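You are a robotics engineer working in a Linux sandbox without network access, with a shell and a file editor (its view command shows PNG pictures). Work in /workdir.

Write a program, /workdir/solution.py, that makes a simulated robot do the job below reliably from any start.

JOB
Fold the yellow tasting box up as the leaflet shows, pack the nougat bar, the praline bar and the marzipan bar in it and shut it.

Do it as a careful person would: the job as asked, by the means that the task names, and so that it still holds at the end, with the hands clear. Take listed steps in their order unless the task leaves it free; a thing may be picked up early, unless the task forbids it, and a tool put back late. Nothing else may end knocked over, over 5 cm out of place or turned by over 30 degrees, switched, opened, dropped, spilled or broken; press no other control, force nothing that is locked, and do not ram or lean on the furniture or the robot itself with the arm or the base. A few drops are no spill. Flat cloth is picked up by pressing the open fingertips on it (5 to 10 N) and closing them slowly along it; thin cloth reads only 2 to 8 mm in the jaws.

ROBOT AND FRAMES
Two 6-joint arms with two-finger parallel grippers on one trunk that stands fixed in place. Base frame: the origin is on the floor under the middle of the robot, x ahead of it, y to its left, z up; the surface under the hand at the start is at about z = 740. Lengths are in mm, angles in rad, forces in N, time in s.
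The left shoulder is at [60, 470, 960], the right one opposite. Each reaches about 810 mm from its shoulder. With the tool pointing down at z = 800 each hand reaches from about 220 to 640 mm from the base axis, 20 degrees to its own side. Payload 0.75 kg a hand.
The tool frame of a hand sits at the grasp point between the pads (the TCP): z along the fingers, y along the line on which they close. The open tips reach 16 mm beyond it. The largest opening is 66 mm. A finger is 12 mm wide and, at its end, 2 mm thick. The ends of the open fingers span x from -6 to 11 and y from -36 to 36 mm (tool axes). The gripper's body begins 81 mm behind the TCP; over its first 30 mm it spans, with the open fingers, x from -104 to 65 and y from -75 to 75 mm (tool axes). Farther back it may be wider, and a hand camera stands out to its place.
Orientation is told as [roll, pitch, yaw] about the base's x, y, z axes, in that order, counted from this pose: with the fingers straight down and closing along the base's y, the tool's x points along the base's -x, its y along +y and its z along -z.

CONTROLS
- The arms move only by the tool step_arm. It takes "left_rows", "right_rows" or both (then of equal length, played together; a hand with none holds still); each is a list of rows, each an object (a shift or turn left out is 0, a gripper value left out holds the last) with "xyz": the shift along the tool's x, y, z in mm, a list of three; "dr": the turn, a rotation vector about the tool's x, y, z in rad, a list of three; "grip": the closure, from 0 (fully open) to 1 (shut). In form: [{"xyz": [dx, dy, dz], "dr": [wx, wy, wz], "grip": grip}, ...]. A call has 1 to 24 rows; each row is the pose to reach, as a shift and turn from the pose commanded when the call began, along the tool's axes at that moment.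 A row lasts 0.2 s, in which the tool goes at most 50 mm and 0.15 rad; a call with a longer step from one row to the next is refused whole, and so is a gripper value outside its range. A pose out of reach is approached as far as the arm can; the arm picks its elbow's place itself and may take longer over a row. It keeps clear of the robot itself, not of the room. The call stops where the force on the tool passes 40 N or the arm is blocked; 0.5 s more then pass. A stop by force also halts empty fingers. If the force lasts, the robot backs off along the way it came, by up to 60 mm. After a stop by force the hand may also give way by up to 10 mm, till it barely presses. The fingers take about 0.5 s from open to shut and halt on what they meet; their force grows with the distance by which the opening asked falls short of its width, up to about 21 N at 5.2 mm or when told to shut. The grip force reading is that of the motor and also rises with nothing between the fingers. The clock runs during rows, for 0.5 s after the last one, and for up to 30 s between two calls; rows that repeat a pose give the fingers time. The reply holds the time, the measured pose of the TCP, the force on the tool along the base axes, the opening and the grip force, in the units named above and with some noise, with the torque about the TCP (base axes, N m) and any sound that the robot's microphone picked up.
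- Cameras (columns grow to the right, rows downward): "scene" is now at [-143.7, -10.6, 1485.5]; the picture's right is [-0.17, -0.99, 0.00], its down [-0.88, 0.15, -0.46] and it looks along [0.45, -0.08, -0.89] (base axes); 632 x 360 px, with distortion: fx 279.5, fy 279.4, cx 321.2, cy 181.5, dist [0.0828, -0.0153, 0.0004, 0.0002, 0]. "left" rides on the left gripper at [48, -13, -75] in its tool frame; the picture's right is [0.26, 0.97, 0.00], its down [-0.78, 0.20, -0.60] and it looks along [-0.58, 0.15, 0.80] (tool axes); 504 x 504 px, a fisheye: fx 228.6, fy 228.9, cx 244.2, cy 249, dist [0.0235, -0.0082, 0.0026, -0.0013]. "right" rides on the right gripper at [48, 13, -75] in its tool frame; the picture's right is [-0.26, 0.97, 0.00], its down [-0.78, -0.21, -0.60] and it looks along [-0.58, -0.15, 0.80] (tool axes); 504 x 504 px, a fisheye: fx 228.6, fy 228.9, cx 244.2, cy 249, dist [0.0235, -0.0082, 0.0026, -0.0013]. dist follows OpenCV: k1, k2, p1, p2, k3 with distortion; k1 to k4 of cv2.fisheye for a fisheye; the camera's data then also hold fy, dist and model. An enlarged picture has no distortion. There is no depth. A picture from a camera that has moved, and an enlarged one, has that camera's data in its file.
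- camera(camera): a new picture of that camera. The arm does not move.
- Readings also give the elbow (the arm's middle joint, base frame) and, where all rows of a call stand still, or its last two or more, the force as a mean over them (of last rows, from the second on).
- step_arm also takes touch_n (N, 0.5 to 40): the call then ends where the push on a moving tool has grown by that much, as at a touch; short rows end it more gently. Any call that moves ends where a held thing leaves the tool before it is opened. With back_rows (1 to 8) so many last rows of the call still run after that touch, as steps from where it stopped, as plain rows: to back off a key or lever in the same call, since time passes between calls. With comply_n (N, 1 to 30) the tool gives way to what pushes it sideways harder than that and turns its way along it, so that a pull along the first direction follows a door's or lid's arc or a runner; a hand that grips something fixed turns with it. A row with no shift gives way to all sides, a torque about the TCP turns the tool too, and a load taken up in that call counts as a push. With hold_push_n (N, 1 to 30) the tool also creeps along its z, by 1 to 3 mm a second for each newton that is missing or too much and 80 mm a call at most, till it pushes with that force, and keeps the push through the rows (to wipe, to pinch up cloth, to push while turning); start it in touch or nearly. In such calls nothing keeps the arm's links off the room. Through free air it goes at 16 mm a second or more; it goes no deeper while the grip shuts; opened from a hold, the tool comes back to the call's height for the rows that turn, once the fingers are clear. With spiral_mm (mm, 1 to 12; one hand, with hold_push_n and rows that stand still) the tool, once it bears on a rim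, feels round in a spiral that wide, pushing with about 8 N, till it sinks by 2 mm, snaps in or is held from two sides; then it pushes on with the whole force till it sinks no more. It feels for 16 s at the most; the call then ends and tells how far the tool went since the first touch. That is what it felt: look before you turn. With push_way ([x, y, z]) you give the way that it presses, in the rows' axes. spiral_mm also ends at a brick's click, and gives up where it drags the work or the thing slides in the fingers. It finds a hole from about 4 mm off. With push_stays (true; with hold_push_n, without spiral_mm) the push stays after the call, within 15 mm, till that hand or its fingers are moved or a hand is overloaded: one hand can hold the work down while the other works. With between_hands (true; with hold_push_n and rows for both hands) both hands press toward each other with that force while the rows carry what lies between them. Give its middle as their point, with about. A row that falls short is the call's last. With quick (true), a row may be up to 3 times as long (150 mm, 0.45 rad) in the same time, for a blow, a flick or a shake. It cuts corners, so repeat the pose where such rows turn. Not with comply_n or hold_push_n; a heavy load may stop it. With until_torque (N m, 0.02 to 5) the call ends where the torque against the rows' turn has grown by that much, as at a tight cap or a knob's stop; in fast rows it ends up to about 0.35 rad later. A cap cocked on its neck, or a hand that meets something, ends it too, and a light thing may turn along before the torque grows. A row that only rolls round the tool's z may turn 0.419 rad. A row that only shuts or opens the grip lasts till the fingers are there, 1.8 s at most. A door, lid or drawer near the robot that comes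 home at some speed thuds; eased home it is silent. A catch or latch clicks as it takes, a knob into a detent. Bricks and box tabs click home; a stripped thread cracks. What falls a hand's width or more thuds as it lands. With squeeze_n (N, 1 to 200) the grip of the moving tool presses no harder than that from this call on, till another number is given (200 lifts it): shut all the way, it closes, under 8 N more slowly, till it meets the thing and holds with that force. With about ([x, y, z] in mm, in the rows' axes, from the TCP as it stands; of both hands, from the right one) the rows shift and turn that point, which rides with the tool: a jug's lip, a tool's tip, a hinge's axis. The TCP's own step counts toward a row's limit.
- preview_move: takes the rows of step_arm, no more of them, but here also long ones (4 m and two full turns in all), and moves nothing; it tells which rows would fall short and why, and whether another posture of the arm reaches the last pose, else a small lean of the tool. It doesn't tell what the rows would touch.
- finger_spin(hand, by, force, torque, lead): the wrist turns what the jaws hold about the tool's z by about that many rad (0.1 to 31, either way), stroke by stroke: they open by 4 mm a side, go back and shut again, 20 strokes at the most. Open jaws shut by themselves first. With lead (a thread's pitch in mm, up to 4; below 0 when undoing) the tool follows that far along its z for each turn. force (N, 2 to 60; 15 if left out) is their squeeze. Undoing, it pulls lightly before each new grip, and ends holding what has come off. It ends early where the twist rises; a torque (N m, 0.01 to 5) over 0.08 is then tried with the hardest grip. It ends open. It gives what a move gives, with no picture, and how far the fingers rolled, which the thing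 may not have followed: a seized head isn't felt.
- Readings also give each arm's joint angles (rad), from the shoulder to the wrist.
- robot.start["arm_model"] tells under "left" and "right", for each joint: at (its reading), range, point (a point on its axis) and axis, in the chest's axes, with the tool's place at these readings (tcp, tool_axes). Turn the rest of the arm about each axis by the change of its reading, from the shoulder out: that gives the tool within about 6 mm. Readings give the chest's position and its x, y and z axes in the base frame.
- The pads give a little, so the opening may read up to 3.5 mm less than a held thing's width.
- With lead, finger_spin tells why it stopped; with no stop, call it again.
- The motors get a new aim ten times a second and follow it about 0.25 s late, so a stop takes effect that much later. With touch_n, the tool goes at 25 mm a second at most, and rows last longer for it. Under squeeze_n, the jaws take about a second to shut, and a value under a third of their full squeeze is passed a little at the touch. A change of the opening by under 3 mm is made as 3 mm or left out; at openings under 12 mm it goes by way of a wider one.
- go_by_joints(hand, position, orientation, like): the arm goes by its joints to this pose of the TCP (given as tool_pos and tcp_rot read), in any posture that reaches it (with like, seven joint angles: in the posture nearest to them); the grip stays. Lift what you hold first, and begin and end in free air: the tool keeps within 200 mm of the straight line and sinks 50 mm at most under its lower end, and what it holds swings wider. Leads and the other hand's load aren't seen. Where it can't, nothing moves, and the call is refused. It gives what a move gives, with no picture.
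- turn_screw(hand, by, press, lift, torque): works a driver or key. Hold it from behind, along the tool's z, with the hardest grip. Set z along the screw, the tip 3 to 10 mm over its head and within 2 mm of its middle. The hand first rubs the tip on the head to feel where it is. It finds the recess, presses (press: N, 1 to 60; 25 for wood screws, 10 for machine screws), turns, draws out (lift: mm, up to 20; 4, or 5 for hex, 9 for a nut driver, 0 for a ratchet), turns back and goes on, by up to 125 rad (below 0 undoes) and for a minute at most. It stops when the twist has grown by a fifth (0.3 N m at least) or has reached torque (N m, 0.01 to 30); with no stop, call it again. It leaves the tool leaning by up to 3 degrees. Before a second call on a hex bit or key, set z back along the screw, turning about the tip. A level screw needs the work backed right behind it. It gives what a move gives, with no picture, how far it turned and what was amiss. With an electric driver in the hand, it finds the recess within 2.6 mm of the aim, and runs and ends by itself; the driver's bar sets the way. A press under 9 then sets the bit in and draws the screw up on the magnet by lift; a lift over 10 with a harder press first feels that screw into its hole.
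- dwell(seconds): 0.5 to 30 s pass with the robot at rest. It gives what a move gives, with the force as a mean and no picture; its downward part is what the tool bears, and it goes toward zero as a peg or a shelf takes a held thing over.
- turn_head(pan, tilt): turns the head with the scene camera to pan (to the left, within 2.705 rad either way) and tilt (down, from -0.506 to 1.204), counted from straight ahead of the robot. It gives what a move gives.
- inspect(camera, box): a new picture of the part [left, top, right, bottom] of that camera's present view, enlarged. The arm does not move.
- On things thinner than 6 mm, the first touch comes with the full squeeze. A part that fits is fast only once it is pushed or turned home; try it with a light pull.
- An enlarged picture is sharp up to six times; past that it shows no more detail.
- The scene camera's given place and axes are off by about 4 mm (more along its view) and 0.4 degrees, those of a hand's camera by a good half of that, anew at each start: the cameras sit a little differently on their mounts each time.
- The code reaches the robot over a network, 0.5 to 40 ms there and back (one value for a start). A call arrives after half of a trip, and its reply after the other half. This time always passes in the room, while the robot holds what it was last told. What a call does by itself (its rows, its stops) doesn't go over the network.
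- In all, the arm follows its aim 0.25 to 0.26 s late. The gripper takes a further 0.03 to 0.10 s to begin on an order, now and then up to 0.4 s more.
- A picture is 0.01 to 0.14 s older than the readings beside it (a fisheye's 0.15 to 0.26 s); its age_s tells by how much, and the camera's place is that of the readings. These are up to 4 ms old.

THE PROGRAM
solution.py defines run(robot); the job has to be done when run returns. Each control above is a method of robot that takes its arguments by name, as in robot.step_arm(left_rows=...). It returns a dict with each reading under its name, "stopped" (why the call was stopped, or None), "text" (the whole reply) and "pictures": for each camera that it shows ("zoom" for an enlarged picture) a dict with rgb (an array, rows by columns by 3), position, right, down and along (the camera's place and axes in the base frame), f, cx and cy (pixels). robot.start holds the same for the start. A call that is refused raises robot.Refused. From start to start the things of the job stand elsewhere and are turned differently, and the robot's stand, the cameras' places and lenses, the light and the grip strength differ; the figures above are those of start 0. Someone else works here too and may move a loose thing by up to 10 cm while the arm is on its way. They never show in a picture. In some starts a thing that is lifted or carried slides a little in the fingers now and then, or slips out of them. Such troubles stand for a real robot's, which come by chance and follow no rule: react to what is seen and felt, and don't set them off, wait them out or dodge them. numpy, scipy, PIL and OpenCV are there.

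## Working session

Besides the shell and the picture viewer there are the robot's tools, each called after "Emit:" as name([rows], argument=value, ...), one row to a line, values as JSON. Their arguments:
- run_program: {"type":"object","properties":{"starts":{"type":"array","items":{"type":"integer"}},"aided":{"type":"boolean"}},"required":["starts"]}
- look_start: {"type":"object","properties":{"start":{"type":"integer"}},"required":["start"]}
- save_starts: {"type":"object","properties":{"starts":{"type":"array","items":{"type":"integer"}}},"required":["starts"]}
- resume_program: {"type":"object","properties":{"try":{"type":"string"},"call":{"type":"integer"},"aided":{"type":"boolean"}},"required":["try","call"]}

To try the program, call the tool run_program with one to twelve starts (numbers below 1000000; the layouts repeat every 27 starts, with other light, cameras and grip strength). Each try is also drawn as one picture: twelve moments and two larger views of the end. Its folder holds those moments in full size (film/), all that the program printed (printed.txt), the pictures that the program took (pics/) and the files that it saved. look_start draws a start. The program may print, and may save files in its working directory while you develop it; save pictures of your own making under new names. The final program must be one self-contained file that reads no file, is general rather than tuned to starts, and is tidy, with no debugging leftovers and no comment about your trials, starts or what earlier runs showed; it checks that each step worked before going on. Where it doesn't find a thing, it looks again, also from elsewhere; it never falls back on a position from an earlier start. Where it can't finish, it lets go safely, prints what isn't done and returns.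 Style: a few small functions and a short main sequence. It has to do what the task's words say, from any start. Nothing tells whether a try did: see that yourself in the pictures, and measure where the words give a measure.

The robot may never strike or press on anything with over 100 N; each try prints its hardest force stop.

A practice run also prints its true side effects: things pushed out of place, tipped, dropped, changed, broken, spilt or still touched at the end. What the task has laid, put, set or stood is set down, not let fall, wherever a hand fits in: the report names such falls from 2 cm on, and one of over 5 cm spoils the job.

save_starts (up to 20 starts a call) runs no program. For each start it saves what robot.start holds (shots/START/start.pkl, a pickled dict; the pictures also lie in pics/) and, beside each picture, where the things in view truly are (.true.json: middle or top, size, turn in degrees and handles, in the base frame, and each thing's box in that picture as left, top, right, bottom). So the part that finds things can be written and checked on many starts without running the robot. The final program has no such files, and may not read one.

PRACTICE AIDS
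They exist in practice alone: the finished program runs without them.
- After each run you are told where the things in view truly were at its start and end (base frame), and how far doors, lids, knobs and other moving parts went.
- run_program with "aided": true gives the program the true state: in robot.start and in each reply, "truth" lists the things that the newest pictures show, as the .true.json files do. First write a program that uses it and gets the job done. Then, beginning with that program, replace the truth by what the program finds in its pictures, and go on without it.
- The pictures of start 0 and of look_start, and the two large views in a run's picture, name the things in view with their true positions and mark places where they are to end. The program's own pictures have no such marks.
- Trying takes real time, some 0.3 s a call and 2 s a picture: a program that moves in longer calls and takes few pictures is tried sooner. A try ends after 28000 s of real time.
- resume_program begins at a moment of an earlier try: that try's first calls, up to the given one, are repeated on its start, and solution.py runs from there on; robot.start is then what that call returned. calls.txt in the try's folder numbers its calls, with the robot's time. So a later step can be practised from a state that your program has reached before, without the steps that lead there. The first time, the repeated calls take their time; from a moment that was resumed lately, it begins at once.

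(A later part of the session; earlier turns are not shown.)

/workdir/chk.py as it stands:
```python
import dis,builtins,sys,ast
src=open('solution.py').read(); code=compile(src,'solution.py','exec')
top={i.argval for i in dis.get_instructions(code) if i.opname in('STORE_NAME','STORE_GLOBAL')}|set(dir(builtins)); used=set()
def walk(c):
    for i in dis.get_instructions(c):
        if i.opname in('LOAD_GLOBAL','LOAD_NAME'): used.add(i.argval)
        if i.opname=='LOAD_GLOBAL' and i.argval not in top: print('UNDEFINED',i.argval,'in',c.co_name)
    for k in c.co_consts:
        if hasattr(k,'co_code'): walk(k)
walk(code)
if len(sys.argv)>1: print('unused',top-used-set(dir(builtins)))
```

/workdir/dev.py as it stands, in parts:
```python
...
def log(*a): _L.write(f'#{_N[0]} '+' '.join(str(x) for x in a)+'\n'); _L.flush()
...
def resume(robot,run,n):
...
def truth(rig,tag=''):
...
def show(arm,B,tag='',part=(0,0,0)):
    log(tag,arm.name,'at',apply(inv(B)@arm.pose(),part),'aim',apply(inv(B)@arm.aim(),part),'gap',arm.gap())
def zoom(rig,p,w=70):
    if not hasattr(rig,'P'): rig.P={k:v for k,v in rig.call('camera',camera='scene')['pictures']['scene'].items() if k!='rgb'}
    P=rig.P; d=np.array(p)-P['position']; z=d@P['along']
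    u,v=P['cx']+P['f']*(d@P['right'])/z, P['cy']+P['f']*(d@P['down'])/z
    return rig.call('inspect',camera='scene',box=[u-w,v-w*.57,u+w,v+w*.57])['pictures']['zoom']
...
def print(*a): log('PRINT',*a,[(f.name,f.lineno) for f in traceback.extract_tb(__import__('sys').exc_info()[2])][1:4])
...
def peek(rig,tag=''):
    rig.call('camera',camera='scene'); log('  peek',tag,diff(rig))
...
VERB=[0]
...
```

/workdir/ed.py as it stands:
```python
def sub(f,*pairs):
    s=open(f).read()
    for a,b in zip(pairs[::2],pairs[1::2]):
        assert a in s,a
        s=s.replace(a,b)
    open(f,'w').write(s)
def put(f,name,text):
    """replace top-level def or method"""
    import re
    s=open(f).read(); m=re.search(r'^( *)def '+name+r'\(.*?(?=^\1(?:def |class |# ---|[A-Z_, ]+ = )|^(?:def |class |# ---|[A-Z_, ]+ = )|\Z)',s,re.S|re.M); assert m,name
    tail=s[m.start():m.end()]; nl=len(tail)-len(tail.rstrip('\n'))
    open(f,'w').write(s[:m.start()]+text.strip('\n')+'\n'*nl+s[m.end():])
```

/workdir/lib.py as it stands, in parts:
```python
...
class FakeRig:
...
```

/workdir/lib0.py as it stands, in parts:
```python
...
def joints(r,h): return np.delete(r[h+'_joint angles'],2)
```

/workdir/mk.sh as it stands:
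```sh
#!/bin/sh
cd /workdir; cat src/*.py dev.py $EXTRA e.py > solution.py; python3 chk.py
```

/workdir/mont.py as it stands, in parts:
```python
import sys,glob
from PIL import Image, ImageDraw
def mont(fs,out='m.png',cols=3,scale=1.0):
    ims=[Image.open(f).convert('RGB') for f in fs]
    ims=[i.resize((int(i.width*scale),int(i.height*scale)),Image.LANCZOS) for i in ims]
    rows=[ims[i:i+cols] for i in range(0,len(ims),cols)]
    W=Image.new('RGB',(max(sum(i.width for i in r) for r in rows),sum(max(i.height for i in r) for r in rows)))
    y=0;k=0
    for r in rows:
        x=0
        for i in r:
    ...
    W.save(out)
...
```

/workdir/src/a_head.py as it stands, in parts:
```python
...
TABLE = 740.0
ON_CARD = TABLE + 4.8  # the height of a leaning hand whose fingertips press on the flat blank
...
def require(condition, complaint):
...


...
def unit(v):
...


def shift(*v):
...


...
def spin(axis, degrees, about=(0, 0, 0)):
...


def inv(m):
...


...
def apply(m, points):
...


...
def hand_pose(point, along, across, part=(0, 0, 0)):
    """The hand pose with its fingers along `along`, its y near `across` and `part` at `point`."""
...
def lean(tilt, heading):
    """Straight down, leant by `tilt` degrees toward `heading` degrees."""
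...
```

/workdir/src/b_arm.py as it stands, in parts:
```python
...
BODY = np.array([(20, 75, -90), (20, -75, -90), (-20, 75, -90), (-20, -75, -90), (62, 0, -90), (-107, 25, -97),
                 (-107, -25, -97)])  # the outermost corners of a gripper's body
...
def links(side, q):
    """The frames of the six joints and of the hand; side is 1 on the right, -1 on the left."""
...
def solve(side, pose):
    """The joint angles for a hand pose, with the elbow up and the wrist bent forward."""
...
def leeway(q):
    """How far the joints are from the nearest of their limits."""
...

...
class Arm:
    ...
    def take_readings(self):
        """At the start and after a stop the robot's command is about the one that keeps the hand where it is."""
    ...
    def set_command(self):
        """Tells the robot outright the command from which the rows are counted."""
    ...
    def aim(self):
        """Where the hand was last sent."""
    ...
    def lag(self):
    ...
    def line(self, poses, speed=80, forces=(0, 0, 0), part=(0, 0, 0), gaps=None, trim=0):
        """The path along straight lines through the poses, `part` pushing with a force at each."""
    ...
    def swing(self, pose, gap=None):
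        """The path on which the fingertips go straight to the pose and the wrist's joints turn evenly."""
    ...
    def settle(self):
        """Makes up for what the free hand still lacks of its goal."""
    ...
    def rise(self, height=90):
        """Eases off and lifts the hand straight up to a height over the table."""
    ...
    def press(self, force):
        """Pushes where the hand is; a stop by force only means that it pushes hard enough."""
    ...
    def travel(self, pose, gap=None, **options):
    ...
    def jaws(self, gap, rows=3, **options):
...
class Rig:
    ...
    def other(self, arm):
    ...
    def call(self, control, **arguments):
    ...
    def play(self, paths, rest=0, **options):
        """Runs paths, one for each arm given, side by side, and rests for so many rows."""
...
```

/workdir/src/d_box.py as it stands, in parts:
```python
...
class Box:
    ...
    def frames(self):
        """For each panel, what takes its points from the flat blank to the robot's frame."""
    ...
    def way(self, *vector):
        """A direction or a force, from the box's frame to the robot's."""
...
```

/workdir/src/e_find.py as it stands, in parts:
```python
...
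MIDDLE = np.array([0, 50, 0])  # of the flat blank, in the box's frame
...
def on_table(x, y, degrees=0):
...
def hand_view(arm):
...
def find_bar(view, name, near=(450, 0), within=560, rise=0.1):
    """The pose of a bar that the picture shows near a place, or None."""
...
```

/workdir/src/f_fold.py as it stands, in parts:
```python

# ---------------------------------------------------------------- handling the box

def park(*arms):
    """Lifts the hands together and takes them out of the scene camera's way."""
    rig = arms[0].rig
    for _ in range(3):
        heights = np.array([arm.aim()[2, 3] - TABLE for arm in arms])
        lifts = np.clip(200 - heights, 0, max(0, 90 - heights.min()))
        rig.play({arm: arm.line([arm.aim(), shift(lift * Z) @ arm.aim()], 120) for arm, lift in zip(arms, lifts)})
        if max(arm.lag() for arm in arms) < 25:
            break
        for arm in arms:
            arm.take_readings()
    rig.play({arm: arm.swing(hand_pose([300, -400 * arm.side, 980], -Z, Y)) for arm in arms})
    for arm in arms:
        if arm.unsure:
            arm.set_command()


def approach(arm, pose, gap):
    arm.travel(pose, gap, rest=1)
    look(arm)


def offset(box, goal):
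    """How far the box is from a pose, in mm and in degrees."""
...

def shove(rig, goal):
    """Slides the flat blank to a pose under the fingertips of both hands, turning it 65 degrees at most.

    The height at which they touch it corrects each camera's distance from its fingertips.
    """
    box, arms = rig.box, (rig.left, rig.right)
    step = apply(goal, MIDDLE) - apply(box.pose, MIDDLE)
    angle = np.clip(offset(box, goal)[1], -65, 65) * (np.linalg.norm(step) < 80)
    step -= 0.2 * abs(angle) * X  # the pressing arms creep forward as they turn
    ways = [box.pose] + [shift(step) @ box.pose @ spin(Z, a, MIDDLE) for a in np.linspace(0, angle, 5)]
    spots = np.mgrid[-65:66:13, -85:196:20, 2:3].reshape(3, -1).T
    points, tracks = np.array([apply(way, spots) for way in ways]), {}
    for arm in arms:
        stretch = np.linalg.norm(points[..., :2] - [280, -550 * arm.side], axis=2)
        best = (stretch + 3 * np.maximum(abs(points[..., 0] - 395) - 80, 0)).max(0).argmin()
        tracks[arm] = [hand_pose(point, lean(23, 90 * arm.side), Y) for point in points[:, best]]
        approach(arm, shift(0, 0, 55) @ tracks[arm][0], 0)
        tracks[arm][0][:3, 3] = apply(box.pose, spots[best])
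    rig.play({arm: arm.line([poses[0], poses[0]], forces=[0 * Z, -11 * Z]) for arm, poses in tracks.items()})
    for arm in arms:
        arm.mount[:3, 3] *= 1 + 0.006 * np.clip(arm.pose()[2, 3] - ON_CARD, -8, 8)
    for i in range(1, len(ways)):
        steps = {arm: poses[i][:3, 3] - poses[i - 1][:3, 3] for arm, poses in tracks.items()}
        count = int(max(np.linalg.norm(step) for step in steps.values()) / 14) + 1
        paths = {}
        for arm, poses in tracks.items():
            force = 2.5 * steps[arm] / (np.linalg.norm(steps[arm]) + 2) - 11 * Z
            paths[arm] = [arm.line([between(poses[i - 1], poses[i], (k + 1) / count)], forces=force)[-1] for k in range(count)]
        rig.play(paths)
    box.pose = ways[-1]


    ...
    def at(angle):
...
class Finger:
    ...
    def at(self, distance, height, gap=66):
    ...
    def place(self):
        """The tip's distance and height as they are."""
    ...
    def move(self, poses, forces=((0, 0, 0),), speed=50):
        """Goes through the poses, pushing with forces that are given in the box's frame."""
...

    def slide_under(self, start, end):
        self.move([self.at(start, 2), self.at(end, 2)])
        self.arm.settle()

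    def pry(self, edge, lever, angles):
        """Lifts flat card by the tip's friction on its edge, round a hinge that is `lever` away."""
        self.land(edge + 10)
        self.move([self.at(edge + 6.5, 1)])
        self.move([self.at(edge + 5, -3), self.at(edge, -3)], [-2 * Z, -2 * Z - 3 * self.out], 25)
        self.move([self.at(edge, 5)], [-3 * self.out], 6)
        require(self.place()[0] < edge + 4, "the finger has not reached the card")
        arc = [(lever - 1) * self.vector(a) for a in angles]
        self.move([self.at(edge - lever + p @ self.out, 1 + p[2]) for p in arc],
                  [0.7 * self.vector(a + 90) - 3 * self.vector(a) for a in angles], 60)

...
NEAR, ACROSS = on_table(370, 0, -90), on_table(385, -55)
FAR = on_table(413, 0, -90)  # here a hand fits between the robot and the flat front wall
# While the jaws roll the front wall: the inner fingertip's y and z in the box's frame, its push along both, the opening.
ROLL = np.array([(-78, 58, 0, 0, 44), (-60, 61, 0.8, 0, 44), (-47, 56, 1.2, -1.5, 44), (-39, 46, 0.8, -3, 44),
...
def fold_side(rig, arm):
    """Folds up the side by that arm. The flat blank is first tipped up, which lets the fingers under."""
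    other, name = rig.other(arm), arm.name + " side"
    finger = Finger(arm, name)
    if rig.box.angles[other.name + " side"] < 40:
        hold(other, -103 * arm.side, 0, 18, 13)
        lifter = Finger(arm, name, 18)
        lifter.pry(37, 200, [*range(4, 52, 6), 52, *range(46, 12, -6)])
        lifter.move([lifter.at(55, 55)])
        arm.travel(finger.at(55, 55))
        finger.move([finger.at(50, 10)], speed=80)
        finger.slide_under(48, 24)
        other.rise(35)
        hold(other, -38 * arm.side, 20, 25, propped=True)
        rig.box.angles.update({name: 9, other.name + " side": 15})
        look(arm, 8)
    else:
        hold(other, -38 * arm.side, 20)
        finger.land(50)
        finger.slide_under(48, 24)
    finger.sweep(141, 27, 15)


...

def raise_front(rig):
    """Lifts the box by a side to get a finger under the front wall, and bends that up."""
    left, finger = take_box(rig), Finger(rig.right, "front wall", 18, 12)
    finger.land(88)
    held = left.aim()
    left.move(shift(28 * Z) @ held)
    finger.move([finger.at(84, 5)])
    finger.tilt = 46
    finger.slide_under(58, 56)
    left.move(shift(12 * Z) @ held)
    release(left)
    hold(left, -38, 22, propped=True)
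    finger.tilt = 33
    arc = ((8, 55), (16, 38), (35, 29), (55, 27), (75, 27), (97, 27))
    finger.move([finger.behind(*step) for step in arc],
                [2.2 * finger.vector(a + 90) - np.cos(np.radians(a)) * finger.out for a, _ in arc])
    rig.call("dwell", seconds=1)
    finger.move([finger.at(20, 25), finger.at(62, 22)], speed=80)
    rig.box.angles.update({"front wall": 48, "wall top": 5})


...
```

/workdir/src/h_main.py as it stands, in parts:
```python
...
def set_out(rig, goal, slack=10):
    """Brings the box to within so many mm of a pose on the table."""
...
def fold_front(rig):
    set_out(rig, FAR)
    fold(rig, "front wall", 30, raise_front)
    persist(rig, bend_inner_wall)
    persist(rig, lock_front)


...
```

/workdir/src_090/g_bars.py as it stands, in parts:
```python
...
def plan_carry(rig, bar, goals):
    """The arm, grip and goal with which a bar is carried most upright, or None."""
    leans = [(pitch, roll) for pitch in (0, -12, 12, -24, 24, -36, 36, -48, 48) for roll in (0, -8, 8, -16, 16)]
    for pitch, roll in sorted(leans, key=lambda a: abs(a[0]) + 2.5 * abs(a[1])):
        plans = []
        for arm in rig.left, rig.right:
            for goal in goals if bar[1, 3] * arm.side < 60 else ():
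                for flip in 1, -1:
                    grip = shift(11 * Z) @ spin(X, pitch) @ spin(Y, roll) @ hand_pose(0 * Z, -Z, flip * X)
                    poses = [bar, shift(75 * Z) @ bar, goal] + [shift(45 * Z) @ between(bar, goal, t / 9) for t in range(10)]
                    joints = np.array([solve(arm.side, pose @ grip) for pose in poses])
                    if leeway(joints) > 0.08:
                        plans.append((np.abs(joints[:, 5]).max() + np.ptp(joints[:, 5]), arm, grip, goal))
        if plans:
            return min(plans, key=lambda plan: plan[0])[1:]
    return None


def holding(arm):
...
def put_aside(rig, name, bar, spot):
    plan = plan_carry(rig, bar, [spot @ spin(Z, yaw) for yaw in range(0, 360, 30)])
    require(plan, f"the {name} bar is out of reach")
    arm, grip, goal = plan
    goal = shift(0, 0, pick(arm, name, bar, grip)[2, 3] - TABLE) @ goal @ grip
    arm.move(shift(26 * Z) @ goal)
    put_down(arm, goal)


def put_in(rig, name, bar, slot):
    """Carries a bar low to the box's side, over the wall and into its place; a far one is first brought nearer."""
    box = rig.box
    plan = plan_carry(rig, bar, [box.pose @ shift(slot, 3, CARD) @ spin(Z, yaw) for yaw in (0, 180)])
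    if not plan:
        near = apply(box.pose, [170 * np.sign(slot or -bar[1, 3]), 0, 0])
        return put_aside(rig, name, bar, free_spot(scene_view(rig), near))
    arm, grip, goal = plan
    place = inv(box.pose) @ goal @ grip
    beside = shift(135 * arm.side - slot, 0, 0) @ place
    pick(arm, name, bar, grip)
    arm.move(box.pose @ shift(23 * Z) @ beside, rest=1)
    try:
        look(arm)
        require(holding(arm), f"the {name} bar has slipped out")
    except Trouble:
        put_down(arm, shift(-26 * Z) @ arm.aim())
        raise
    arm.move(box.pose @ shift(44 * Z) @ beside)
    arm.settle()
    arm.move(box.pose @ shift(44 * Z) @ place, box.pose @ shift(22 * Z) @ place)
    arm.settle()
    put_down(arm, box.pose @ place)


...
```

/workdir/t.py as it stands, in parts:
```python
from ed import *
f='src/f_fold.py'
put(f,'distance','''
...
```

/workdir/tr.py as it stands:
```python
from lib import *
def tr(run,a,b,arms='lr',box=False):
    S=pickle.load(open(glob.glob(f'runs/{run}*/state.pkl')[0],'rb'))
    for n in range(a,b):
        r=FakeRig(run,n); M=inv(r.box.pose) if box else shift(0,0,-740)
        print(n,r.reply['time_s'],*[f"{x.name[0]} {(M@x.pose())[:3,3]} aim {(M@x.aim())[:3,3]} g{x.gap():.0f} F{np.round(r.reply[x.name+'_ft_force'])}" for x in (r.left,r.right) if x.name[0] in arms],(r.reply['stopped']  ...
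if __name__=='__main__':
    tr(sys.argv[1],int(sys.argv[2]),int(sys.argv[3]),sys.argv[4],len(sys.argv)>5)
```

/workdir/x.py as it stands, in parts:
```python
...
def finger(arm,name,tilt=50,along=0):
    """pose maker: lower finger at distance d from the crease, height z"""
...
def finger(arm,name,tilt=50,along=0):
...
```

View /workdir/m.png

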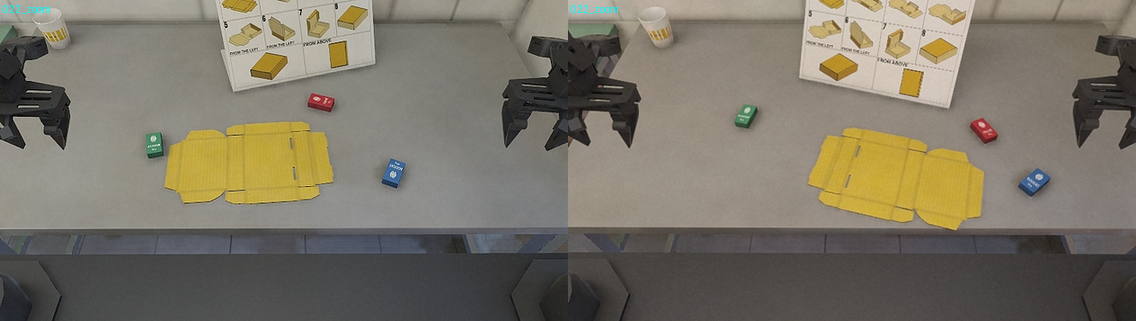

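```bash
cd /workdir
python3 - <<'E'
from ed import *
F='src/f_fold.py'
put(F,'park','''def park(*arms):
    """Lifts the hands together and takes them out of the scene camera's way."""
    rig, homes = arms[0].rig, {arm: hand_pose([300, -400 * arm.side, 980], -Z, Y) for arm in arms}
    for aside in 0, 12, 24, 24:
        low, paths = min(arm.aim()[2, 3] for arm in arms) - TABLE, {}
        for arm in arms:
            here = arm.aim()
            lift = np.clip(TABLE + 200 - here[2, 3], 0, max(0, 90 - low)) * Z
            away = unit(([420, -300 * arm.side, 0] - here[:3, 3]) * [1, 1, 0])
            paths[arm] = arm.line([here] * (aside == 0) + [shift(lift + aside * away) @ here], 120)
        try:
            rig.play(paths)
            require(max(arm.lag() for arm in arms) < 25, "a hand is caught")
            rig.play({arm: arm.swing(home) for arm, home in homes.items()})
            break
        except Trouble:
            for arm in arms:
                arm.take_readings()
    for arm in arms:
        if arm.unsure:
            arm.set_command()
''')
put(F,'shove','''def shove(rig, goal):
    """Slides the flat blank to a pose under the fingertips of both hands, turning it 65 degrees at most.

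    The height at which they touch it corrects each camera's distance from its fingertips.
    """
    box, tracks = rig.box, {}
    step = apply(goal, MIDDLE) - apply(box.pose, MIDDLE)
    angle = np.clip(offset(box, goal)[1], -65, 65) * (np.linalg.norm(step) < 60)
    shares = np.linspace(0, 1, 3 + int(np.linalg.norm(step) / 12 + abs(angle) / 5))
    ways = [shift(t * step) @ box.pose @ spin(Z, t * angle, MIDDLE) for t in shares]
    points = np.array([apply(way, RIM) for way in ways])
    for arm in rig.arms:
        stretch = np.linalg.norm(points[..., :2] - [280, -550 * arm.side], axis=2)
        best = (stretch + 3 * np.maximum(abs(points[..., 0] - 395) - 80, 0)).max(0).argmin()
        tracks[arm] = [shift(point) @ spin(Z, (t - 0.5) * angle) @ hand_pose(0 * Z, lean(23, 90 * arm.side), Y)
                       for t, point in zip(shares, points[:, best])]
        approach(arm, shift(55 * Z) @ tracks[arm][0], 0)
        tracks[arm][0][:3, 3] = apply(box.pose, RIM[best])
    rig.play({arm: arm.line([poses[0], poses[0]], forces=[0 * Z, -11 * Z]) for arm, poses in tracks.items()})
    paths = {}
    for arm, poses in tracks.items():
        arm.mount[:3, 3] *= 1 + 0.006 * np.clip(arm.pose()[2, 3] - ON_CARD, -8, 8)
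        paths[arm] = [arm.line([b], forces=2.5 * (b - a)[:3, 3] / (np.linalg.norm((b - a)[:3, 3]) + 2) - 11 * Z)[-1]
                      for a, b in zip(poses, poses[1:])]
    rig.play(paths)
    box.pose = ways[-1]
''')
sub(F,'''handling the box

''','''handling the box

# Places near the rim of the flat blank on which a fingertip may press.
RIM = np.array([*product((-100, 100), range(-75, 76, 25), [2]), *product((-90, 90), (145, 175), [2]),
                *product(range(-60, 61, 20), (-85, 195), [2])])


''',
'''    def slide_under(self, start, end):
        self.move([self.at(start, 2), self.at(end, 2)])
        self.arm.settle()
''','''    def feel_table(self, distance):
        """Comes down gently; gives the height at which the tip rests."""
        self.move([self.at(distance, -1)], speed=15)
        return self.place()[1]

    def slide_under(self, distance, height):
        self.move([self.at(distance, height)], speed=35)
        self.arm.settle()
''',
'''        self.move([self.at(edge + 6.5, 1)])
        self.move([self.at(edge + 5, -3), self.at(edge, -3)], [-2 * Z, -2 * Z - 3 * self.out], 25)
''','''        self.move([self.at(edge, self.feel_table(edge + 6) - 2.5)], [-3 * self.out], 20)
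''',
'''        finger.slide_under(48, 24)
        other.rise(35)''','''        finger.slide_under(26, 7)
        other.rise(35)''',
'{name: 9, other','{name: 11, other',
'''        finger.slide_under(48, 24)
    finger.sweep''','''        finger.slide_under(24, finger.feel_table(48) - 0.5)
    finger.sweep''',
'''    left.move(shift(28 * Z) @ held)
    finger.move([finger.at(84, 5)])
    finger.tilt = 46
    finger.slide_under(58, 56)
''','''    left.move(shift(33 * Z) @ held)
    finger.move([finger.at(85, 6)], speed=25)
    finger.tilt = 35
    finger.move([finger.at(66, 3.5)], speed=35)
''',
'''FAR = on_table(413, 0, -90)  # here a hand fits between the robot and the flat front wall
''','',
'''def raise_front(rig):''','''def front_place(arm):
    """The place at which the hand just fits between the robot and the flat front wall."""
    pose = hand_pose([290, 0, TABLE], lean(35, 0), -X)
    read = links(arm.side, solve(arm.side, pose) - arm.error)[-1]
    return on_table(419 + apply(pose - read, BODY[0])[0], 0, -90)


def raise_front(rig):''')
sub('src/h_main.py','set_out(rig, FAR)','set_out(rig, front_place(rig.right))')
G='src/g_bars.py'
sub(G,'(0, -12, 12, -24, 24, -36, 36, -48, 48)','(0, -12, 12, -24, 24, -36, 36)','if leeway(joints) > 0.08:','if leeway(joints) > 0.08 and joints[:, 2].min() > 0.7:')
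put(G,'pick','''def come_over(arm, name, bar, grip):
    """Brings the hand down to just over a bar, looking at it twice; gives the pose in which it lies."""
    for height in 75, 30:
        arm.move(shift(height * Z) @ bar @ grip, rest=1)
        seen = find_bar(hand_view(arm), name, bar[:2, 3], 30, rise=20)
        require(seen is not None and abs(seen[:3, 0] @ bar[:3, 0]) > 0.95, f"the {name} bar has been moved")
        bar = seen if seen[:3, 0] @ bar[:3, 0] > 0 else seen @ spin(Z, 180)
    return bar


def draw_nearer(rig, name, bar):
    """Draws a bar that lies too far off to be gripped toward the arm, under lightly pressing fingertips."""
    arm = rig.left if bar[1, 3] > 0 else rig.right
    out = unit(bar[:3, 3] - [60, -470 * arm.side, TABLE])
    grip = inv(bar) @ hand_pose(bar[:3, 3] + 21 * Z, 1.05 * out - Z, arm.side * out)
    arm.travel(shift(75 * Z) @ bar @ grip, 0)
    touch = come_over(arm, name, bar, grip) @ grip
    arm.move(touch, touch, forces=[0 * Z, -3 * Z], speed=25)
    arm.move(shift(-10 * out) @ touch, shift(-120 * out) @ touch, forces=-3 * Z - out, speed=40)


def pick(arm, name, bar, grip):
    """Takes a bar gently and lifts it a little; gives the pose in which it lay."""
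    arm.travel(shift(75 * Z) @ bar @ grip, 66)
    bar = come_over(arm, name, bar, grip)
    arm.move(bar @ grip, speed=50, gaps=56)
    arm.settle()
    arm.jaws(0, rows=8, squeeze_n=5)
    require(holding(arm), f"the {name} bar is not in the hand")
    arm.move(shift(26 * Z) @ bar @ grip, speed=50)
    return bar
''')
sub(G,'''    require(plan, f"the {name} bar is out of reach")
''','''    if not plan:
        return draw_nearer(rig, name, bar)
''')
E
cat mock.py | head -60; W=700 ./last.sh 093_start7 395 680 | grep -v "^#[0-9]* bar"
```

```text
"""kinematic smoke test of solution.py: python3 mock.py [start]"""
import sys,os,pickle,copy,inspect,json,types
os.makedirs('/tmp/mock',exist_ok=True); src=open('/workdir/solution.py').read(); os.chdir('/tmp/mock')
exec(compile(src,'solution.py','exec'))
k=sys.argv[1] if len(sys.argv)>1 else '2'
RES=dict(fold_side=lambda l:{l['name']:82},pry_front=lambda l:{'wall top':20},start_back=lambda l:{'back wall':18},bend_on_lid=lambda l:{l['name']:l['top']*.58})
POSES=[]
class Mock:
    class Refused(Exception): pass
    def __init__(s):
        s.start=pickle.load(open(f'/workdir/shots/{k}/start.pkl','rb')); s.r={a:b for a,b in s.start.items() if a!='pictures'}; s.r['text']=''
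        s.cmd={}; s.mount={}; s.held=None; s.thick={}
        for n in 'left','right':
            s.cmd[n]=s.tcp(n); s.mount[n]=inv(s.cmd[n])@camera_pose(s.start['pictures'][n]); sd=1 if n=='right' else -1
            s.cmd[n]=links(sd,solve(sd,s.cmd[n]@shift(TIP))+FRICTION.mean(0))[-1]@shift(-TIP)
        T=json.load(open(f'/workdir/shots/{k}/pics/000_scene.true.json')); T=T['things'] if isinstance(T,dict) else T
        s.bars={'nougat':on_table(412,-315,-68),'praline':on_table(576,-235,72),'marzipan':on_table(358,284,-5)}
        for t in T:
            if t['name']=='yellow tasting box': s.box=Box(on_table(*t['centre'][:2],t['yaw']))
            if t['name'].endswith('bar'): s.bars[t['name'].split()[0]]=on_table(*t['centre'][:2],t['yaw'])
        s.scene=dict(s.start['pictures']['scene'],position=np.array([-130.8,0,1498.9]),right=-Y,down=np.array([-.7843,0,-.6204]),along=np.array([.6204,0,-.7843]))
    def tcp(s,n):
        m=shift(s.r[n+'_tool_pos']); m[:3,:3]=Rotation.from_euler('xyz',s.r[n+'_tcp_rot']).as_matrix()*[-1,1,-1]; return m
    def stack(s): return {f.function:f.frame.f_locals for f in inspect.stack(0)}
    def go(s,n,m):
        s.cmd[n]=m; sd=1 if n=='right' else -1; m=links(sd,solve(sd,m@shift(TIP))-FRICTION.mean(0))[-1]; st=s.stack()
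        if 'play' in st: a=getattr(st['play']['self'],n); m=links(sd,a.goal)[-1]
        m=m@shift(-TIP); s.r[n+'_tool_pos']=m[:3,3].tolist(); s.r[n+'_tcp_rot']=Rotation.from_matrix(m[:3,:3]*[-1,1,-1]).as_euler('xyz').tolist()
    def step_arm(s,**kw):
        st=s.stack(); json.dumps(kw)
        for n in 'left','right':
            if n+'_rows' in kw:
                rows=kw[n+'_rows']; assert len(rows)<=24; POSES.extend((n,st['attempt']['action'].__name__ if 'attempt' in st else '',s.cmd[n]@shift(r['xyz'])@turn(r['dr'])@shift(TIP),r['grip']) for r in rows); r=rows[-1]; s.go(n,s.cmd[n]@shift(r['xyz'])@turn(r['dr'])); g=66*(1-r['grip'])
                if g>1: s.thick[n]=None
                elif s.thick.get(n) is None:
                    s.thick[n]=0 if 'approach' in st else next((v for f,v in dict(fold_ear=3,bend_inner_wall=3,roll_front=8,take_box=9,pick=35).items() if f in st),0)
                    if 'pick' in st: s.held=n,st['pick']['name'],inv(s.tcp(n))@s.bars[st['pick']['name']]
                s.r[n+'_finger_gap']=g if g>1 else s.thick[n]
                if s.held and s.held[0]==n:
                    s.bars[s.held[1]]=s.tcp(n)@s.held[2]
                    if g>1: s.held=None
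        s.r['time_s']+=.5+.2*len(rows)
        for f in RES:
            if f in st: s.later=RES[f](st[f])
        if 'rig' in st.get('attempt',{}): s.rig=st['attempt']['rig']
        return dict(s.r,pictures={},text='heard: click, click' if 'lock_front' in st and 'press' in st and 'hold' not in st else '')
    def go_by_joints(s,hand,position,orientation,like):
        m=shift(position); m[:3,:3]=Rotation.from_euler('xyz',orientation).as_matrix()*[-1,1,-1]; s.go(hand,m); return s.dwell()
    def dwell(s,**k): return dict(s.r,pictures={})
    turn_head=dwell
    def render(s,P):
        if getattr(s,'rig',None):
            s.box=copy.deepcopy(s.rig.box); s.rig=None
            if 'survey' in s.stack(): s.box.angles.update(s.__dict__.pop('later',{}))
        im=np.full(P['rgb'].shape,140,np.uint8); V=inv(camera_pose(P)); polys=[]
        for fr,(_,o) in zip(s.box.frames().values(),PANELS.values()):
            c=np.column_stack([o,np.full(len(o),1.5)]); p=apply(V@fr,np.linspace(c,np.roll(c,-1,0),8,endpoint=False,axis=1).reshape(-1,3))
            cv2.fillPoly(im,[np.int32(project(P,p)*16)],(190,160,30),cv2.LINE_8,4)
        pts,tn,ins,pn=s.box.visible_edges(P['position'])
        for a,t,i in zip(pts,tn,ins): cv2.line(im,*[tuple(int(v*16) for v in project(P,apply(V,a+(a-i)*.8+e*t))) for e in(-2,2)],(140,130,120),1,cv2.LINE_8,4)

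== runs/093_start7
 | look r [2,-1,-4] 0.01 416,11,-91 WT=86 IW=93 | survey 0.03 388,-54,0
#406 raise_back | look r [-2,1,2] 0.00 388,-54,0 | look l [3,3,1] 0.02 388,-55,0 IW=97/91 | survey 0.04 388,-53,0 WT=82/88 lid=5 IW=97/91
#426 MARK after 5 fold_back t 670.9 real 858
#426 bend_on_lid left lid flap 95 (0, 162) 90 | look r [-1,1,0] 0.01 388,-53,0 BW=39 WT=82/88 IW=97/91 (12,4)/(12,5) | look l [-1,0,-1] 0.01 389,-42,1 tilt38 d(-2,-13,-1) flap=27 BW=35 IW=97/91 WT=82/88 (12,3)/(14,1) (16,13)/(18,15) | peek 389,-43,1 tilt38 d(-2,-12,-1) flap=98/30 IW=97/91 WT=82/88 | survey 0.33! 0.04 387,-47,-1 flap=56 WT=82/88 IW=97/91
#454 slide | look r [-1,-1,0] 0.00 387,-47,-1 WT=82/88 IW=97/91 | survey 0.02 373,8,-90 WT=80/88
#466 bend_on_lid left left lid wing 155 (30, 156) 180 | look r [2,-3,2] 0.03 373,8,-90 WT=80/88 IW=99/91 (13,4)/(12,5) | look l [2,0,0] 0.01 386,0,-89 tilt36 d(-10,-0,-0) LLW=20 IW=99/91 WT=80/88 (18,3)/(14,1) (18,7)/(18,15) (15,13)/(18,15) | peek 387,-1,-90 tilt36 d(-11,1,1) LLW=161/22 IW=99/91 WT=80/88 | survey 0.32! 0.03 374,-1,-89 LLW=95
#500 bend_on_lid right right lid wing 155 (20, 160) 22 | look l [-2,-1,-3] 0.01 374,-1,-89 WT=80/88 IW=99/91 (14,1)/(12,5) | look r [3,0,3] 0.01 388,10,-91 tilt37 d(-9,-0,-1) RLW=22 WT=80/88 IW=99/91 (17,3)/(14,1) (18,7)/(18,15) (15,12)/(18,15) | peek 387,11,-91 tilt37 d(-8,-1,-1) RLW=164/26 WT=80/88 IW=99/91 | peek NEAR 7 finger-finger 524 | survey 0.38! 0.03 377,11,-91 RLW=96 WT=80/88
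#534 MARK after 6 fold_lid t 832.2 real 1042
#534 slide | look r [0,-1,-6] 0.02 377,11,-91 WT=80/88 IW=99/91 | survey 0.03 367,3,-90
#548 put_in nougat 45 | look r [1,-1,2] 0.01 367,3,-90 WT=78/88 IW=100/91 | survey 0.04 366,1,-91
#573 put_in praline 0 | look r [2,1,4] 0.05 366,1,-91 WT=78/88 IW=100/91 | survey 0.04 366,1,-91
#599 put_in marzipan -45 | look l [1,2,3] 0.02 366,1,-91 WT=78/88 IW=100/91 | survey 0.05 366,3,-90 WT=78/88
#624 MARK after 7 fill t 947.8 real 1159
#624 slide | look r [-2,1,-6] 0.03 366,3,-90 WT=78/88 IW=100/91 | survey 0.06 383,-55,-1 WT=77/88 IW=101/91
#638 shut_lid | look r [-2,5,3] 0.02 383,-55,-1 WT=77/88 IW=101/91 | look l [4,5,0] 0.02 380,-54,0 d(1,-6,-0) WT=91 IW=90 | look l [-4,-4,-3] 0.02 380,-55,0 lid=40 BW=91 LBE=90/83 RBE=90/84 | look r [-1,-2,1] 0.02 382,-56,1 lid=68 flap=50/58 LBE=90/83 RBE=90/84
#660 PRINT shut_lid: a move fell short: stopped in row 4 (left hand): the force on the tool passed its limit at 52 N (the readings are from after the stop); the commanded pose is now the measured one [('shut_lid', 1207), ('move', 248), ('_p', 1646)] | survey 0.42! 0.35! 389,-85,0 d(-0,6,-178) flap=56 lid=41/68
#674 EXC [('experiment', 1649), ('steps', 1602), ('shut', 1455), ('persist', 1372), ('survey', 1582), ('survey', 720)] Trouble('the box is not found')
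```

```bash
cd /workdir; python3 tr.py 093_start7 648 662 lr b | sed 's/  */ /g; s/\. / /g'; cat > e.py <<'E'
def experiment(robot):
    VERB[0]=1; rig=resume(robot,'093_start7',659); peek(rig); truth(rig)
    zoom(rig,[380,-90,780],50); rig.call('camera',camera='right'); box,left,right=rig.box,rig.left,rig.right
    start=left.aim()
    for d in 4,8,12,16:
        left.move(shift(-d * Z) @ start, forces=box.way(0, -3, -6)*d/16, speed=15); peek(rig); show(left,box.pose,rig.reply['left_ft_force'],-33*Y); show(right,box.pose,rig.reply['right_ft_force'])
        if d==8: rig.call('camera',camera='right')
    rig.call('camera',camera='right')
E
./mk.sh
```

```text
648 995.0 l [-8.4 47.4 64.5] aim [-3.5 49.9 66.5] g66 F[-5 10 3.] r [ -2.2 -51.2 39.5] aim [ 1.3 -50.4 42 ] g0 F[ 6 -2 22.] 
649 997.0 l [-6.3 36.1 47 ] aim [ 0 36.4 50 ] g66 F[-10 13 8.] r [ -2.2 -51.2 39.4] aim [ 1.3 -50.4 42 ] g0 F[ 6 -3 22.] 
650 999.5 l [-4.4 36 47.8] aim [ 0 36.4 50 ] g66 F[-3 8 4.] r [ 3.6 -145.3 123.7] aim [ 1.3 -145.4 122 ] g0 F[ 8 4 -6.] 
651 1004.9 l [-4.4 36 47.6] aim [ 0 36.4 50 ] g66 F[-5 8 5.] r [ 1.5 -150.3 99.9] aim [ 0 -151.6 89.3] g0 F[-0 -1 -6.] 
652 1007.4 l [-4.5 36 47.5] aim [ 0 36.4 50 ] g66 F[-3 7 4.] r [ 1.2 -151.6 90.8] aim [ 0 -151.6 89.3] g0 F[-1 -1 -5.] 
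653 1009.1 l [-4.5 36 47.4] aim [ 0 36.4 50 ] g66 F[-5 7 5.] r [ -0.9 -94 46 ] aim [ 0 -93.6 46.3] g0 F[-8 -6 4.] 
654 1009.1 l [-4.3 35.1 47.4] aim [ 0.2 35.5 50 ] g66 F[-5 7 5.] r [ -2.7 -97.2 46.8] aim [ -1.8 -96.8 47.1] g0 F[-8 -6 4.] 
655 1010.2 l [-4.3 35.1 47.4] aim [ 0.2 35.5 50 ] g66 F[-6 7 6.] r [ -0.4 -81.9 45.3] aim [ 0 -81.6 46.3] g0 F[-8 -7 2.] 
656 1011.3 l [-4.3 35.2 47.4] aim [ 0.2 35.5 50 ] g66 F[-6 8 8.] r [ -2 -68.8 40.4] aim [ 0 -63.6 46.3] g0 F[ -9 -14 0.] 
657 1012.2 l [-1.5 36.6 47.8] aim [ 0.2 35.5 50 ] g65 F[-6 13 12.] r [ 0.1 -63.6 38.7] aim [ -0 -54.6 46.3] g0 F[ -7 -23 -1.] 
658 1013.0 l [ 4.1 42.2 47.3] aim [ 0.2 35.5 50 ] g66 F[-3 16 10.] r [ 3.9 -56.4 41.3] aim [ 0 -48.6 46.3] g0 F[ -6 -28 0.] 
659 1013.7 l [ 4.7 43 47.2] aim [ 0.2 35.5 50 ] g66 F[-4 18 14.] r [ 4.6 -54.8 43.1] aim [ -0 -47.6 46.3] g0 F[ 3 -26 -11.] 
660 1015.2 l [ 5.5 43.8 46.9] aim [ 0.2 35.5 34 ] g66 F[-2 4 2.] r [ 5.2 -54.7 43.8] aim [ -0 -47.6 46.3] g0 F[1 1 1.] stopped in row 4 (left hand): 
661 1015.9 l [ 5.6 44 46.8] aim [ 5.5 43.8 46.9] g66 F[-1 3 2.] r [ 5.4 -54.8 43.8] aim [ 5.2 -54.7 43.8] g0 F[ 2 -0 0.] 
```

Emit:
resume_program(try="093_start7", call=659, aided=true)

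```text
start 7: the program ran to its end; ended at 1017 s after 10 calls; force stops 4, the hardest at 46 N; side effects: tasting front is still touched; tasting back is still touched; tasting lid is still touched; tasting flap is still touched; picture: runs/097_start7/film.png
truly, at the start (base frame, mm): yellow tasting box middle [479.0, 103.0, 741.0], turned 15.0 degrees; nougat bar middle [546.0, -268.0, 750.0], turned -113.0 degrees; yellow tasting box inside top [478.0, 105.0, 743.0], turned 15.0 degrees; praline bar middle [638.0, -196.0, 750.0], turned 121.0 degrees; marzipan bar middle [323.0, -6.0, 750.0], turned 88.0 degrees; yellow tasting box left side middle [382.0, 77.0, 741.0], turned to 0.0 degrees (shut 90.0, open 0.0); yellow tasting box left back ear middle [361.0, 153.0, 741.0], turned to 0.0 degrees (shut 90.0, open 0.0); yellow tasting box left front ear middle [404.0, -1.0, 741.0], turned to 0.0 degrees (shut 90.0, open 0.0); yellow tasting box left lid wing middle [350.0, 231.0, 741.0], turned to 0.0 degrees (shut 90.0, open 0.0); yellow tasting box back wall middle [457.0, 180.0, 741.0], turned to -0.0 degrees (shut 90.0, open 0.0); yellow tasting box front wall middle [500.0, 26.0, 741.0], turned to -0.0 degrees (shut 90.0, open 0.0); yellow tasting box lid middle [437.0, 253.0, 741.0], turned to -0.0 degrees (shut 90.0, open 0.0); yellow tasting box wall top middle [506.0, 5.0, 741.0], turned to -0.0 degrees (shut 90.0, open 0.0); yellow tasting box inner wall middle [511.0, -16.0, 741.0], turned to 0.0 degrees (shut 90.0, open 0.0); yellow tasting box lid flap middle [419.0, 321.0, 741.0], turned to 0.0 degrees (shut 90.0, open 0.0); yellow tasting box right side middle [575.0, 130.0, 741.0], turned to 0.0 degrees (shut 90.0, open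 0.0)
truly, at the end (base frame, mm): yellow tasting box middle [392.0, -46.0, 746.0], turned -1.0 degrees; yellow tasting box inside top [392.0, -44.0, 747.0], turned -1.0 degrees; marzipan bar middle [348.0, -42.0, 757.0], turned 179.0 degrees; yellow tasting box wall top middle [392.0, -101.0, 787.0], turned to 90.2 degrees (shut 90.0, open 0.0); yellow tasting box lid flap middle [392.0, -97.0, 806.0], turned to 75.0 degrees (shut 90.0, open 0.0); yellow tasting box front wall middle [392.0, -106.0, 769.0], turned to 89.4 degrees (shut 90.0, open 0.0); yellow tasting box lid middle [392.0, -36.0, 798.0], turned to 73.1 degrees (shut 90.0, open 0.0); yellow tasting box inner wall middle [392.0, -99.0, 769.0], turned to 88.7 degrees (shut 90.0, open 0.0); yellow tasting box back wall middle [393.0, 17.0, 760.0], turned to 91.0 degrees (shut 90.0, open 0.0); yellow tasting box left front ear middle [333.0, -102.0, 769.0], turned to 89.5 degrees (shut 90.0, open 0.0); yellow tasting box right front ear middle [451.0, -103.0, 769.0], turned to 89.5 degrees (shut 90.0, open 0.0); yellow tasting box left back ear middle [332.0, 11.0, 761.0], turned to 97.5 degrees (shut 90.0, open 0.0); yellow tasting box right back ear middle [454.0, 10.0, 761.0], turned to 97.4 degrees (shut 90.0, open 0.0); yellow tasting box left lid wing middle [316.0, -42.0, 786.0], turned to 94.7 degrees (shut 90.0, open 0.0); yellow tasting box right lid wing middle [468.0, -43.0, 786.0], turned to 95.8 degrees (shut 90.0, open 0.0); yellow tasting box left side middle [311.0, -44.0, 765.0], turned to 89.0 degrees (shut 90.0, open 0.0)
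truly, parts that move: yellow tasting box left side turns from 90 (shut) to 0 (open) degrees: 0 at the start, -0.1 to 137.6 on the way, 89 at the end; yellow tasting box left back ear turns from 90 (shut) to 0 (open) degrees: 0 at the start, -7.4 to 150.7 on the way, 97.5 at the end; yellow tasting box left front ear turns from 90 (shut) to 0 (open) degrees: 0 at the start, -7.4 to 150.3 on the way, 89.5 at the end; yellow tasting box left lid wing turns from 90 (shut) to 0 (open) degrees: 0 at the start, 0 to 161.2 on the way, 94.7 at the end; yellow tasting box back wall turns from 90 (shut) to 0 (open) degrees: -0 at the start, -0.1 to 91.8 on the way, 91 at the end; yellow tasting box front wall turns from 90 (shut) to 0 (open) degrees: -0 at the start, -0 to 91.6 on the way, 89.4 at the end; yellow tasting box lid turns from 90 (shut) to 0 (open) degrees: -0 at the start, -0.2 to 73.1 on the way, 73.1 at the end; yellow tasting box wall top turns from 90 (shut) to 0 (open) degrees: -0 at the start, -0 to 91.9 on the way, 90.2 at the end
```

```bash
cd /workdir; cut -d' ' -f2- runs/097*/log.txt | cut -c1-200;  python3 mont.py 4 0.8 $(ls runs/097*/pics/*.png | grep -v scene | tail -4)
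```

```text
  peek  390,-46,0 tilt2 d(-9,-10,0) WT=90 flap=76/58 FW=91 lid=70 IW=89 BW=91 LFE=91 RFE=91 LBE=102/83 RBE=102/84 LLW=95 RLW=96
  TRUE  390,-46,0 tilt 2 WT=90 flap=76 FW=91 lid=70 IW=89 BW=91 LFE=91 RFE=91 LBE=102 RBE=102 LLW=95 RLW=96
  peek  391,-46,-1 tilt4 d(-10,-10,1) flap=78/58 LBE=113/83 RBE=112/84 LS=89
[-9.0, 23.1, 15.2] left at [ 6.4 15.1 62.3] aim [-0.1  6.3 61.5] gap 66.1
[2.2, -23.3, -7.7] right at [  6.1 -52.3  47.2] aim [ -0.  -47.6  46.3] gap 0.0
  peek  391,-46,-1 tilt4 d(-10,-10,1) flap=78/58 LBE=113/83 RBE=113/84
[-2.9, 23.1, 23.4] left at [ 6.5 15.2 62.3] aim [-0.1  6.3 57.5] gap 66.1
[1.1, -25.0, -9.1] right at [  6.1 -52.3  47.3] aim [ -0.  -47.6  46.3] gap 0.0
EXC [('experiment', 1688), ('move', 248), ('_p', 1681), ('play', 345)] Trouble('a move fell short: stopped in row 2 (left hand): the force on the tool passed its limit at 46 N (the readings are from a
```

View /workdir/m.png

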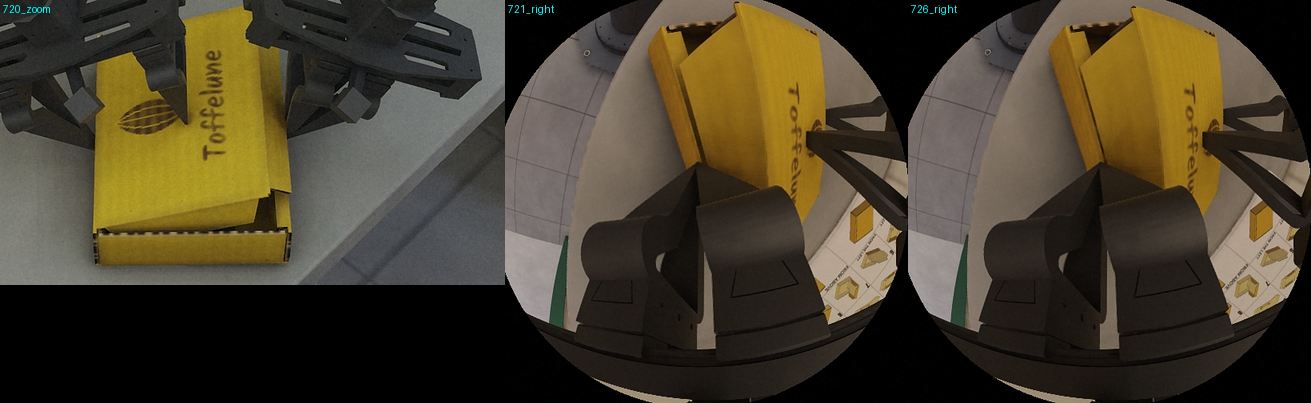

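```bash
cd /workdir; cat > t24.py <<'E'
from lib import *
import re
for run in sys.argv[1:]:
  for d in sorted(glob.glob(f'runs/{run}*')):
    T=open(d+'/log.txt').read(); name=d[5:]
    for m in re.finditer(r'#(\d+) shut_lid\n(.*?)survey',T,re.S):
        k=re.findall(r'#(\d+)  look r (.*)',m[2])
        if len(k)<2: continue
        n=int(k[1][0]); o=[]
        for c in range(n,n+10):
            r=FakeRig(name,c); M=inv(r.box.pose); p=(M@r.right.pose())[:3,3]; q=apply(M@r.left.pose(),-33*Y)
            o.append(f'{p[1]:.0f},{p[2]:.0f}'+(f'(L{q[1]:.0f},{q[2]:.0f} F{np.linalg.norm(r.reply["left_ft_force"]):.0f})' if c-n in (0,5,6,7,9) else ''))
        r=FakeRig(name,n); e=apply(inv(r.box.pose)@r.box.frames()['lid flap'],[0,242,0])
        print(name,f'edge {e[1]:.0f},{e[2]:.0f} lid {r.box.angles["lid"]:.0f}',*o)
E
python3 t24.py 090 091 093
```

```text
090_start1 edge -65,80 lid 65 -86,48(L10,59 F11) -80,46 -69,38 -54,44 -47,47 -46,47(L11,64 F16) -50,45(L8,62 F27) -61,46(L5,41 F6) -90,68 -90,68(L9,37 F11)
090_start2 edge -70,62 lid 69 -92,51(L7,60 F12) -82,46 -69,40 -49,46 -46,47 -46,47(L7,61 F14) -50,44(L4,58 F25) -63,47(L4,41 F6) -91,69 -91,69(L6,37 F10)
090_start3 edge -70,69 lid 64 -86,33(L12,62 F11) -82,45 -62,44 -59,40 -52,41 -46,44(L12,65 F16) -43,49(L11,53 F18) -62,48(L9,42 F7) -91,69 -91,70(L13,35 F7)
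090_start5 edge -67,77 lid 64 -87,46(L10,61 F13) -82,46 -68,42 -53,43 -46,48 -46,47(L10,64 F15) -50,42(L9,50 F14) -62,46(L8,40 F7) -92,69 -93,69(L9,38 F11)
090_start6 edge -67,75 lid 65 -89,42(L10,61 F13) -83,43 -69,40 -53,43 -44,48 -44,48(L9,66 F15) -49,42(L6,63 F25) -60,48(L6,43 F6) -88,69 -88,69(L8,39 F11)
091_start10 edge -67,68 lid 64 -91,43(L10,62 F11) -83,45 -65,44 -58,39 -47,45 -43,48(L11,65 F13) -45,48(L6,64 F24) -63,47(L6,45 F6) -93,68 -93,69(L10,37 F8)
093_start7 edge -68,64 lid 68 -97,47(L6,63 F10) -82,45 -69,40 -64,39 -56,41 -55,43(L14,62 F23) -55,44(L14,62 F5) -55,44(L15,62 F4) -55,44 -55,44(L15,62 F4)
```

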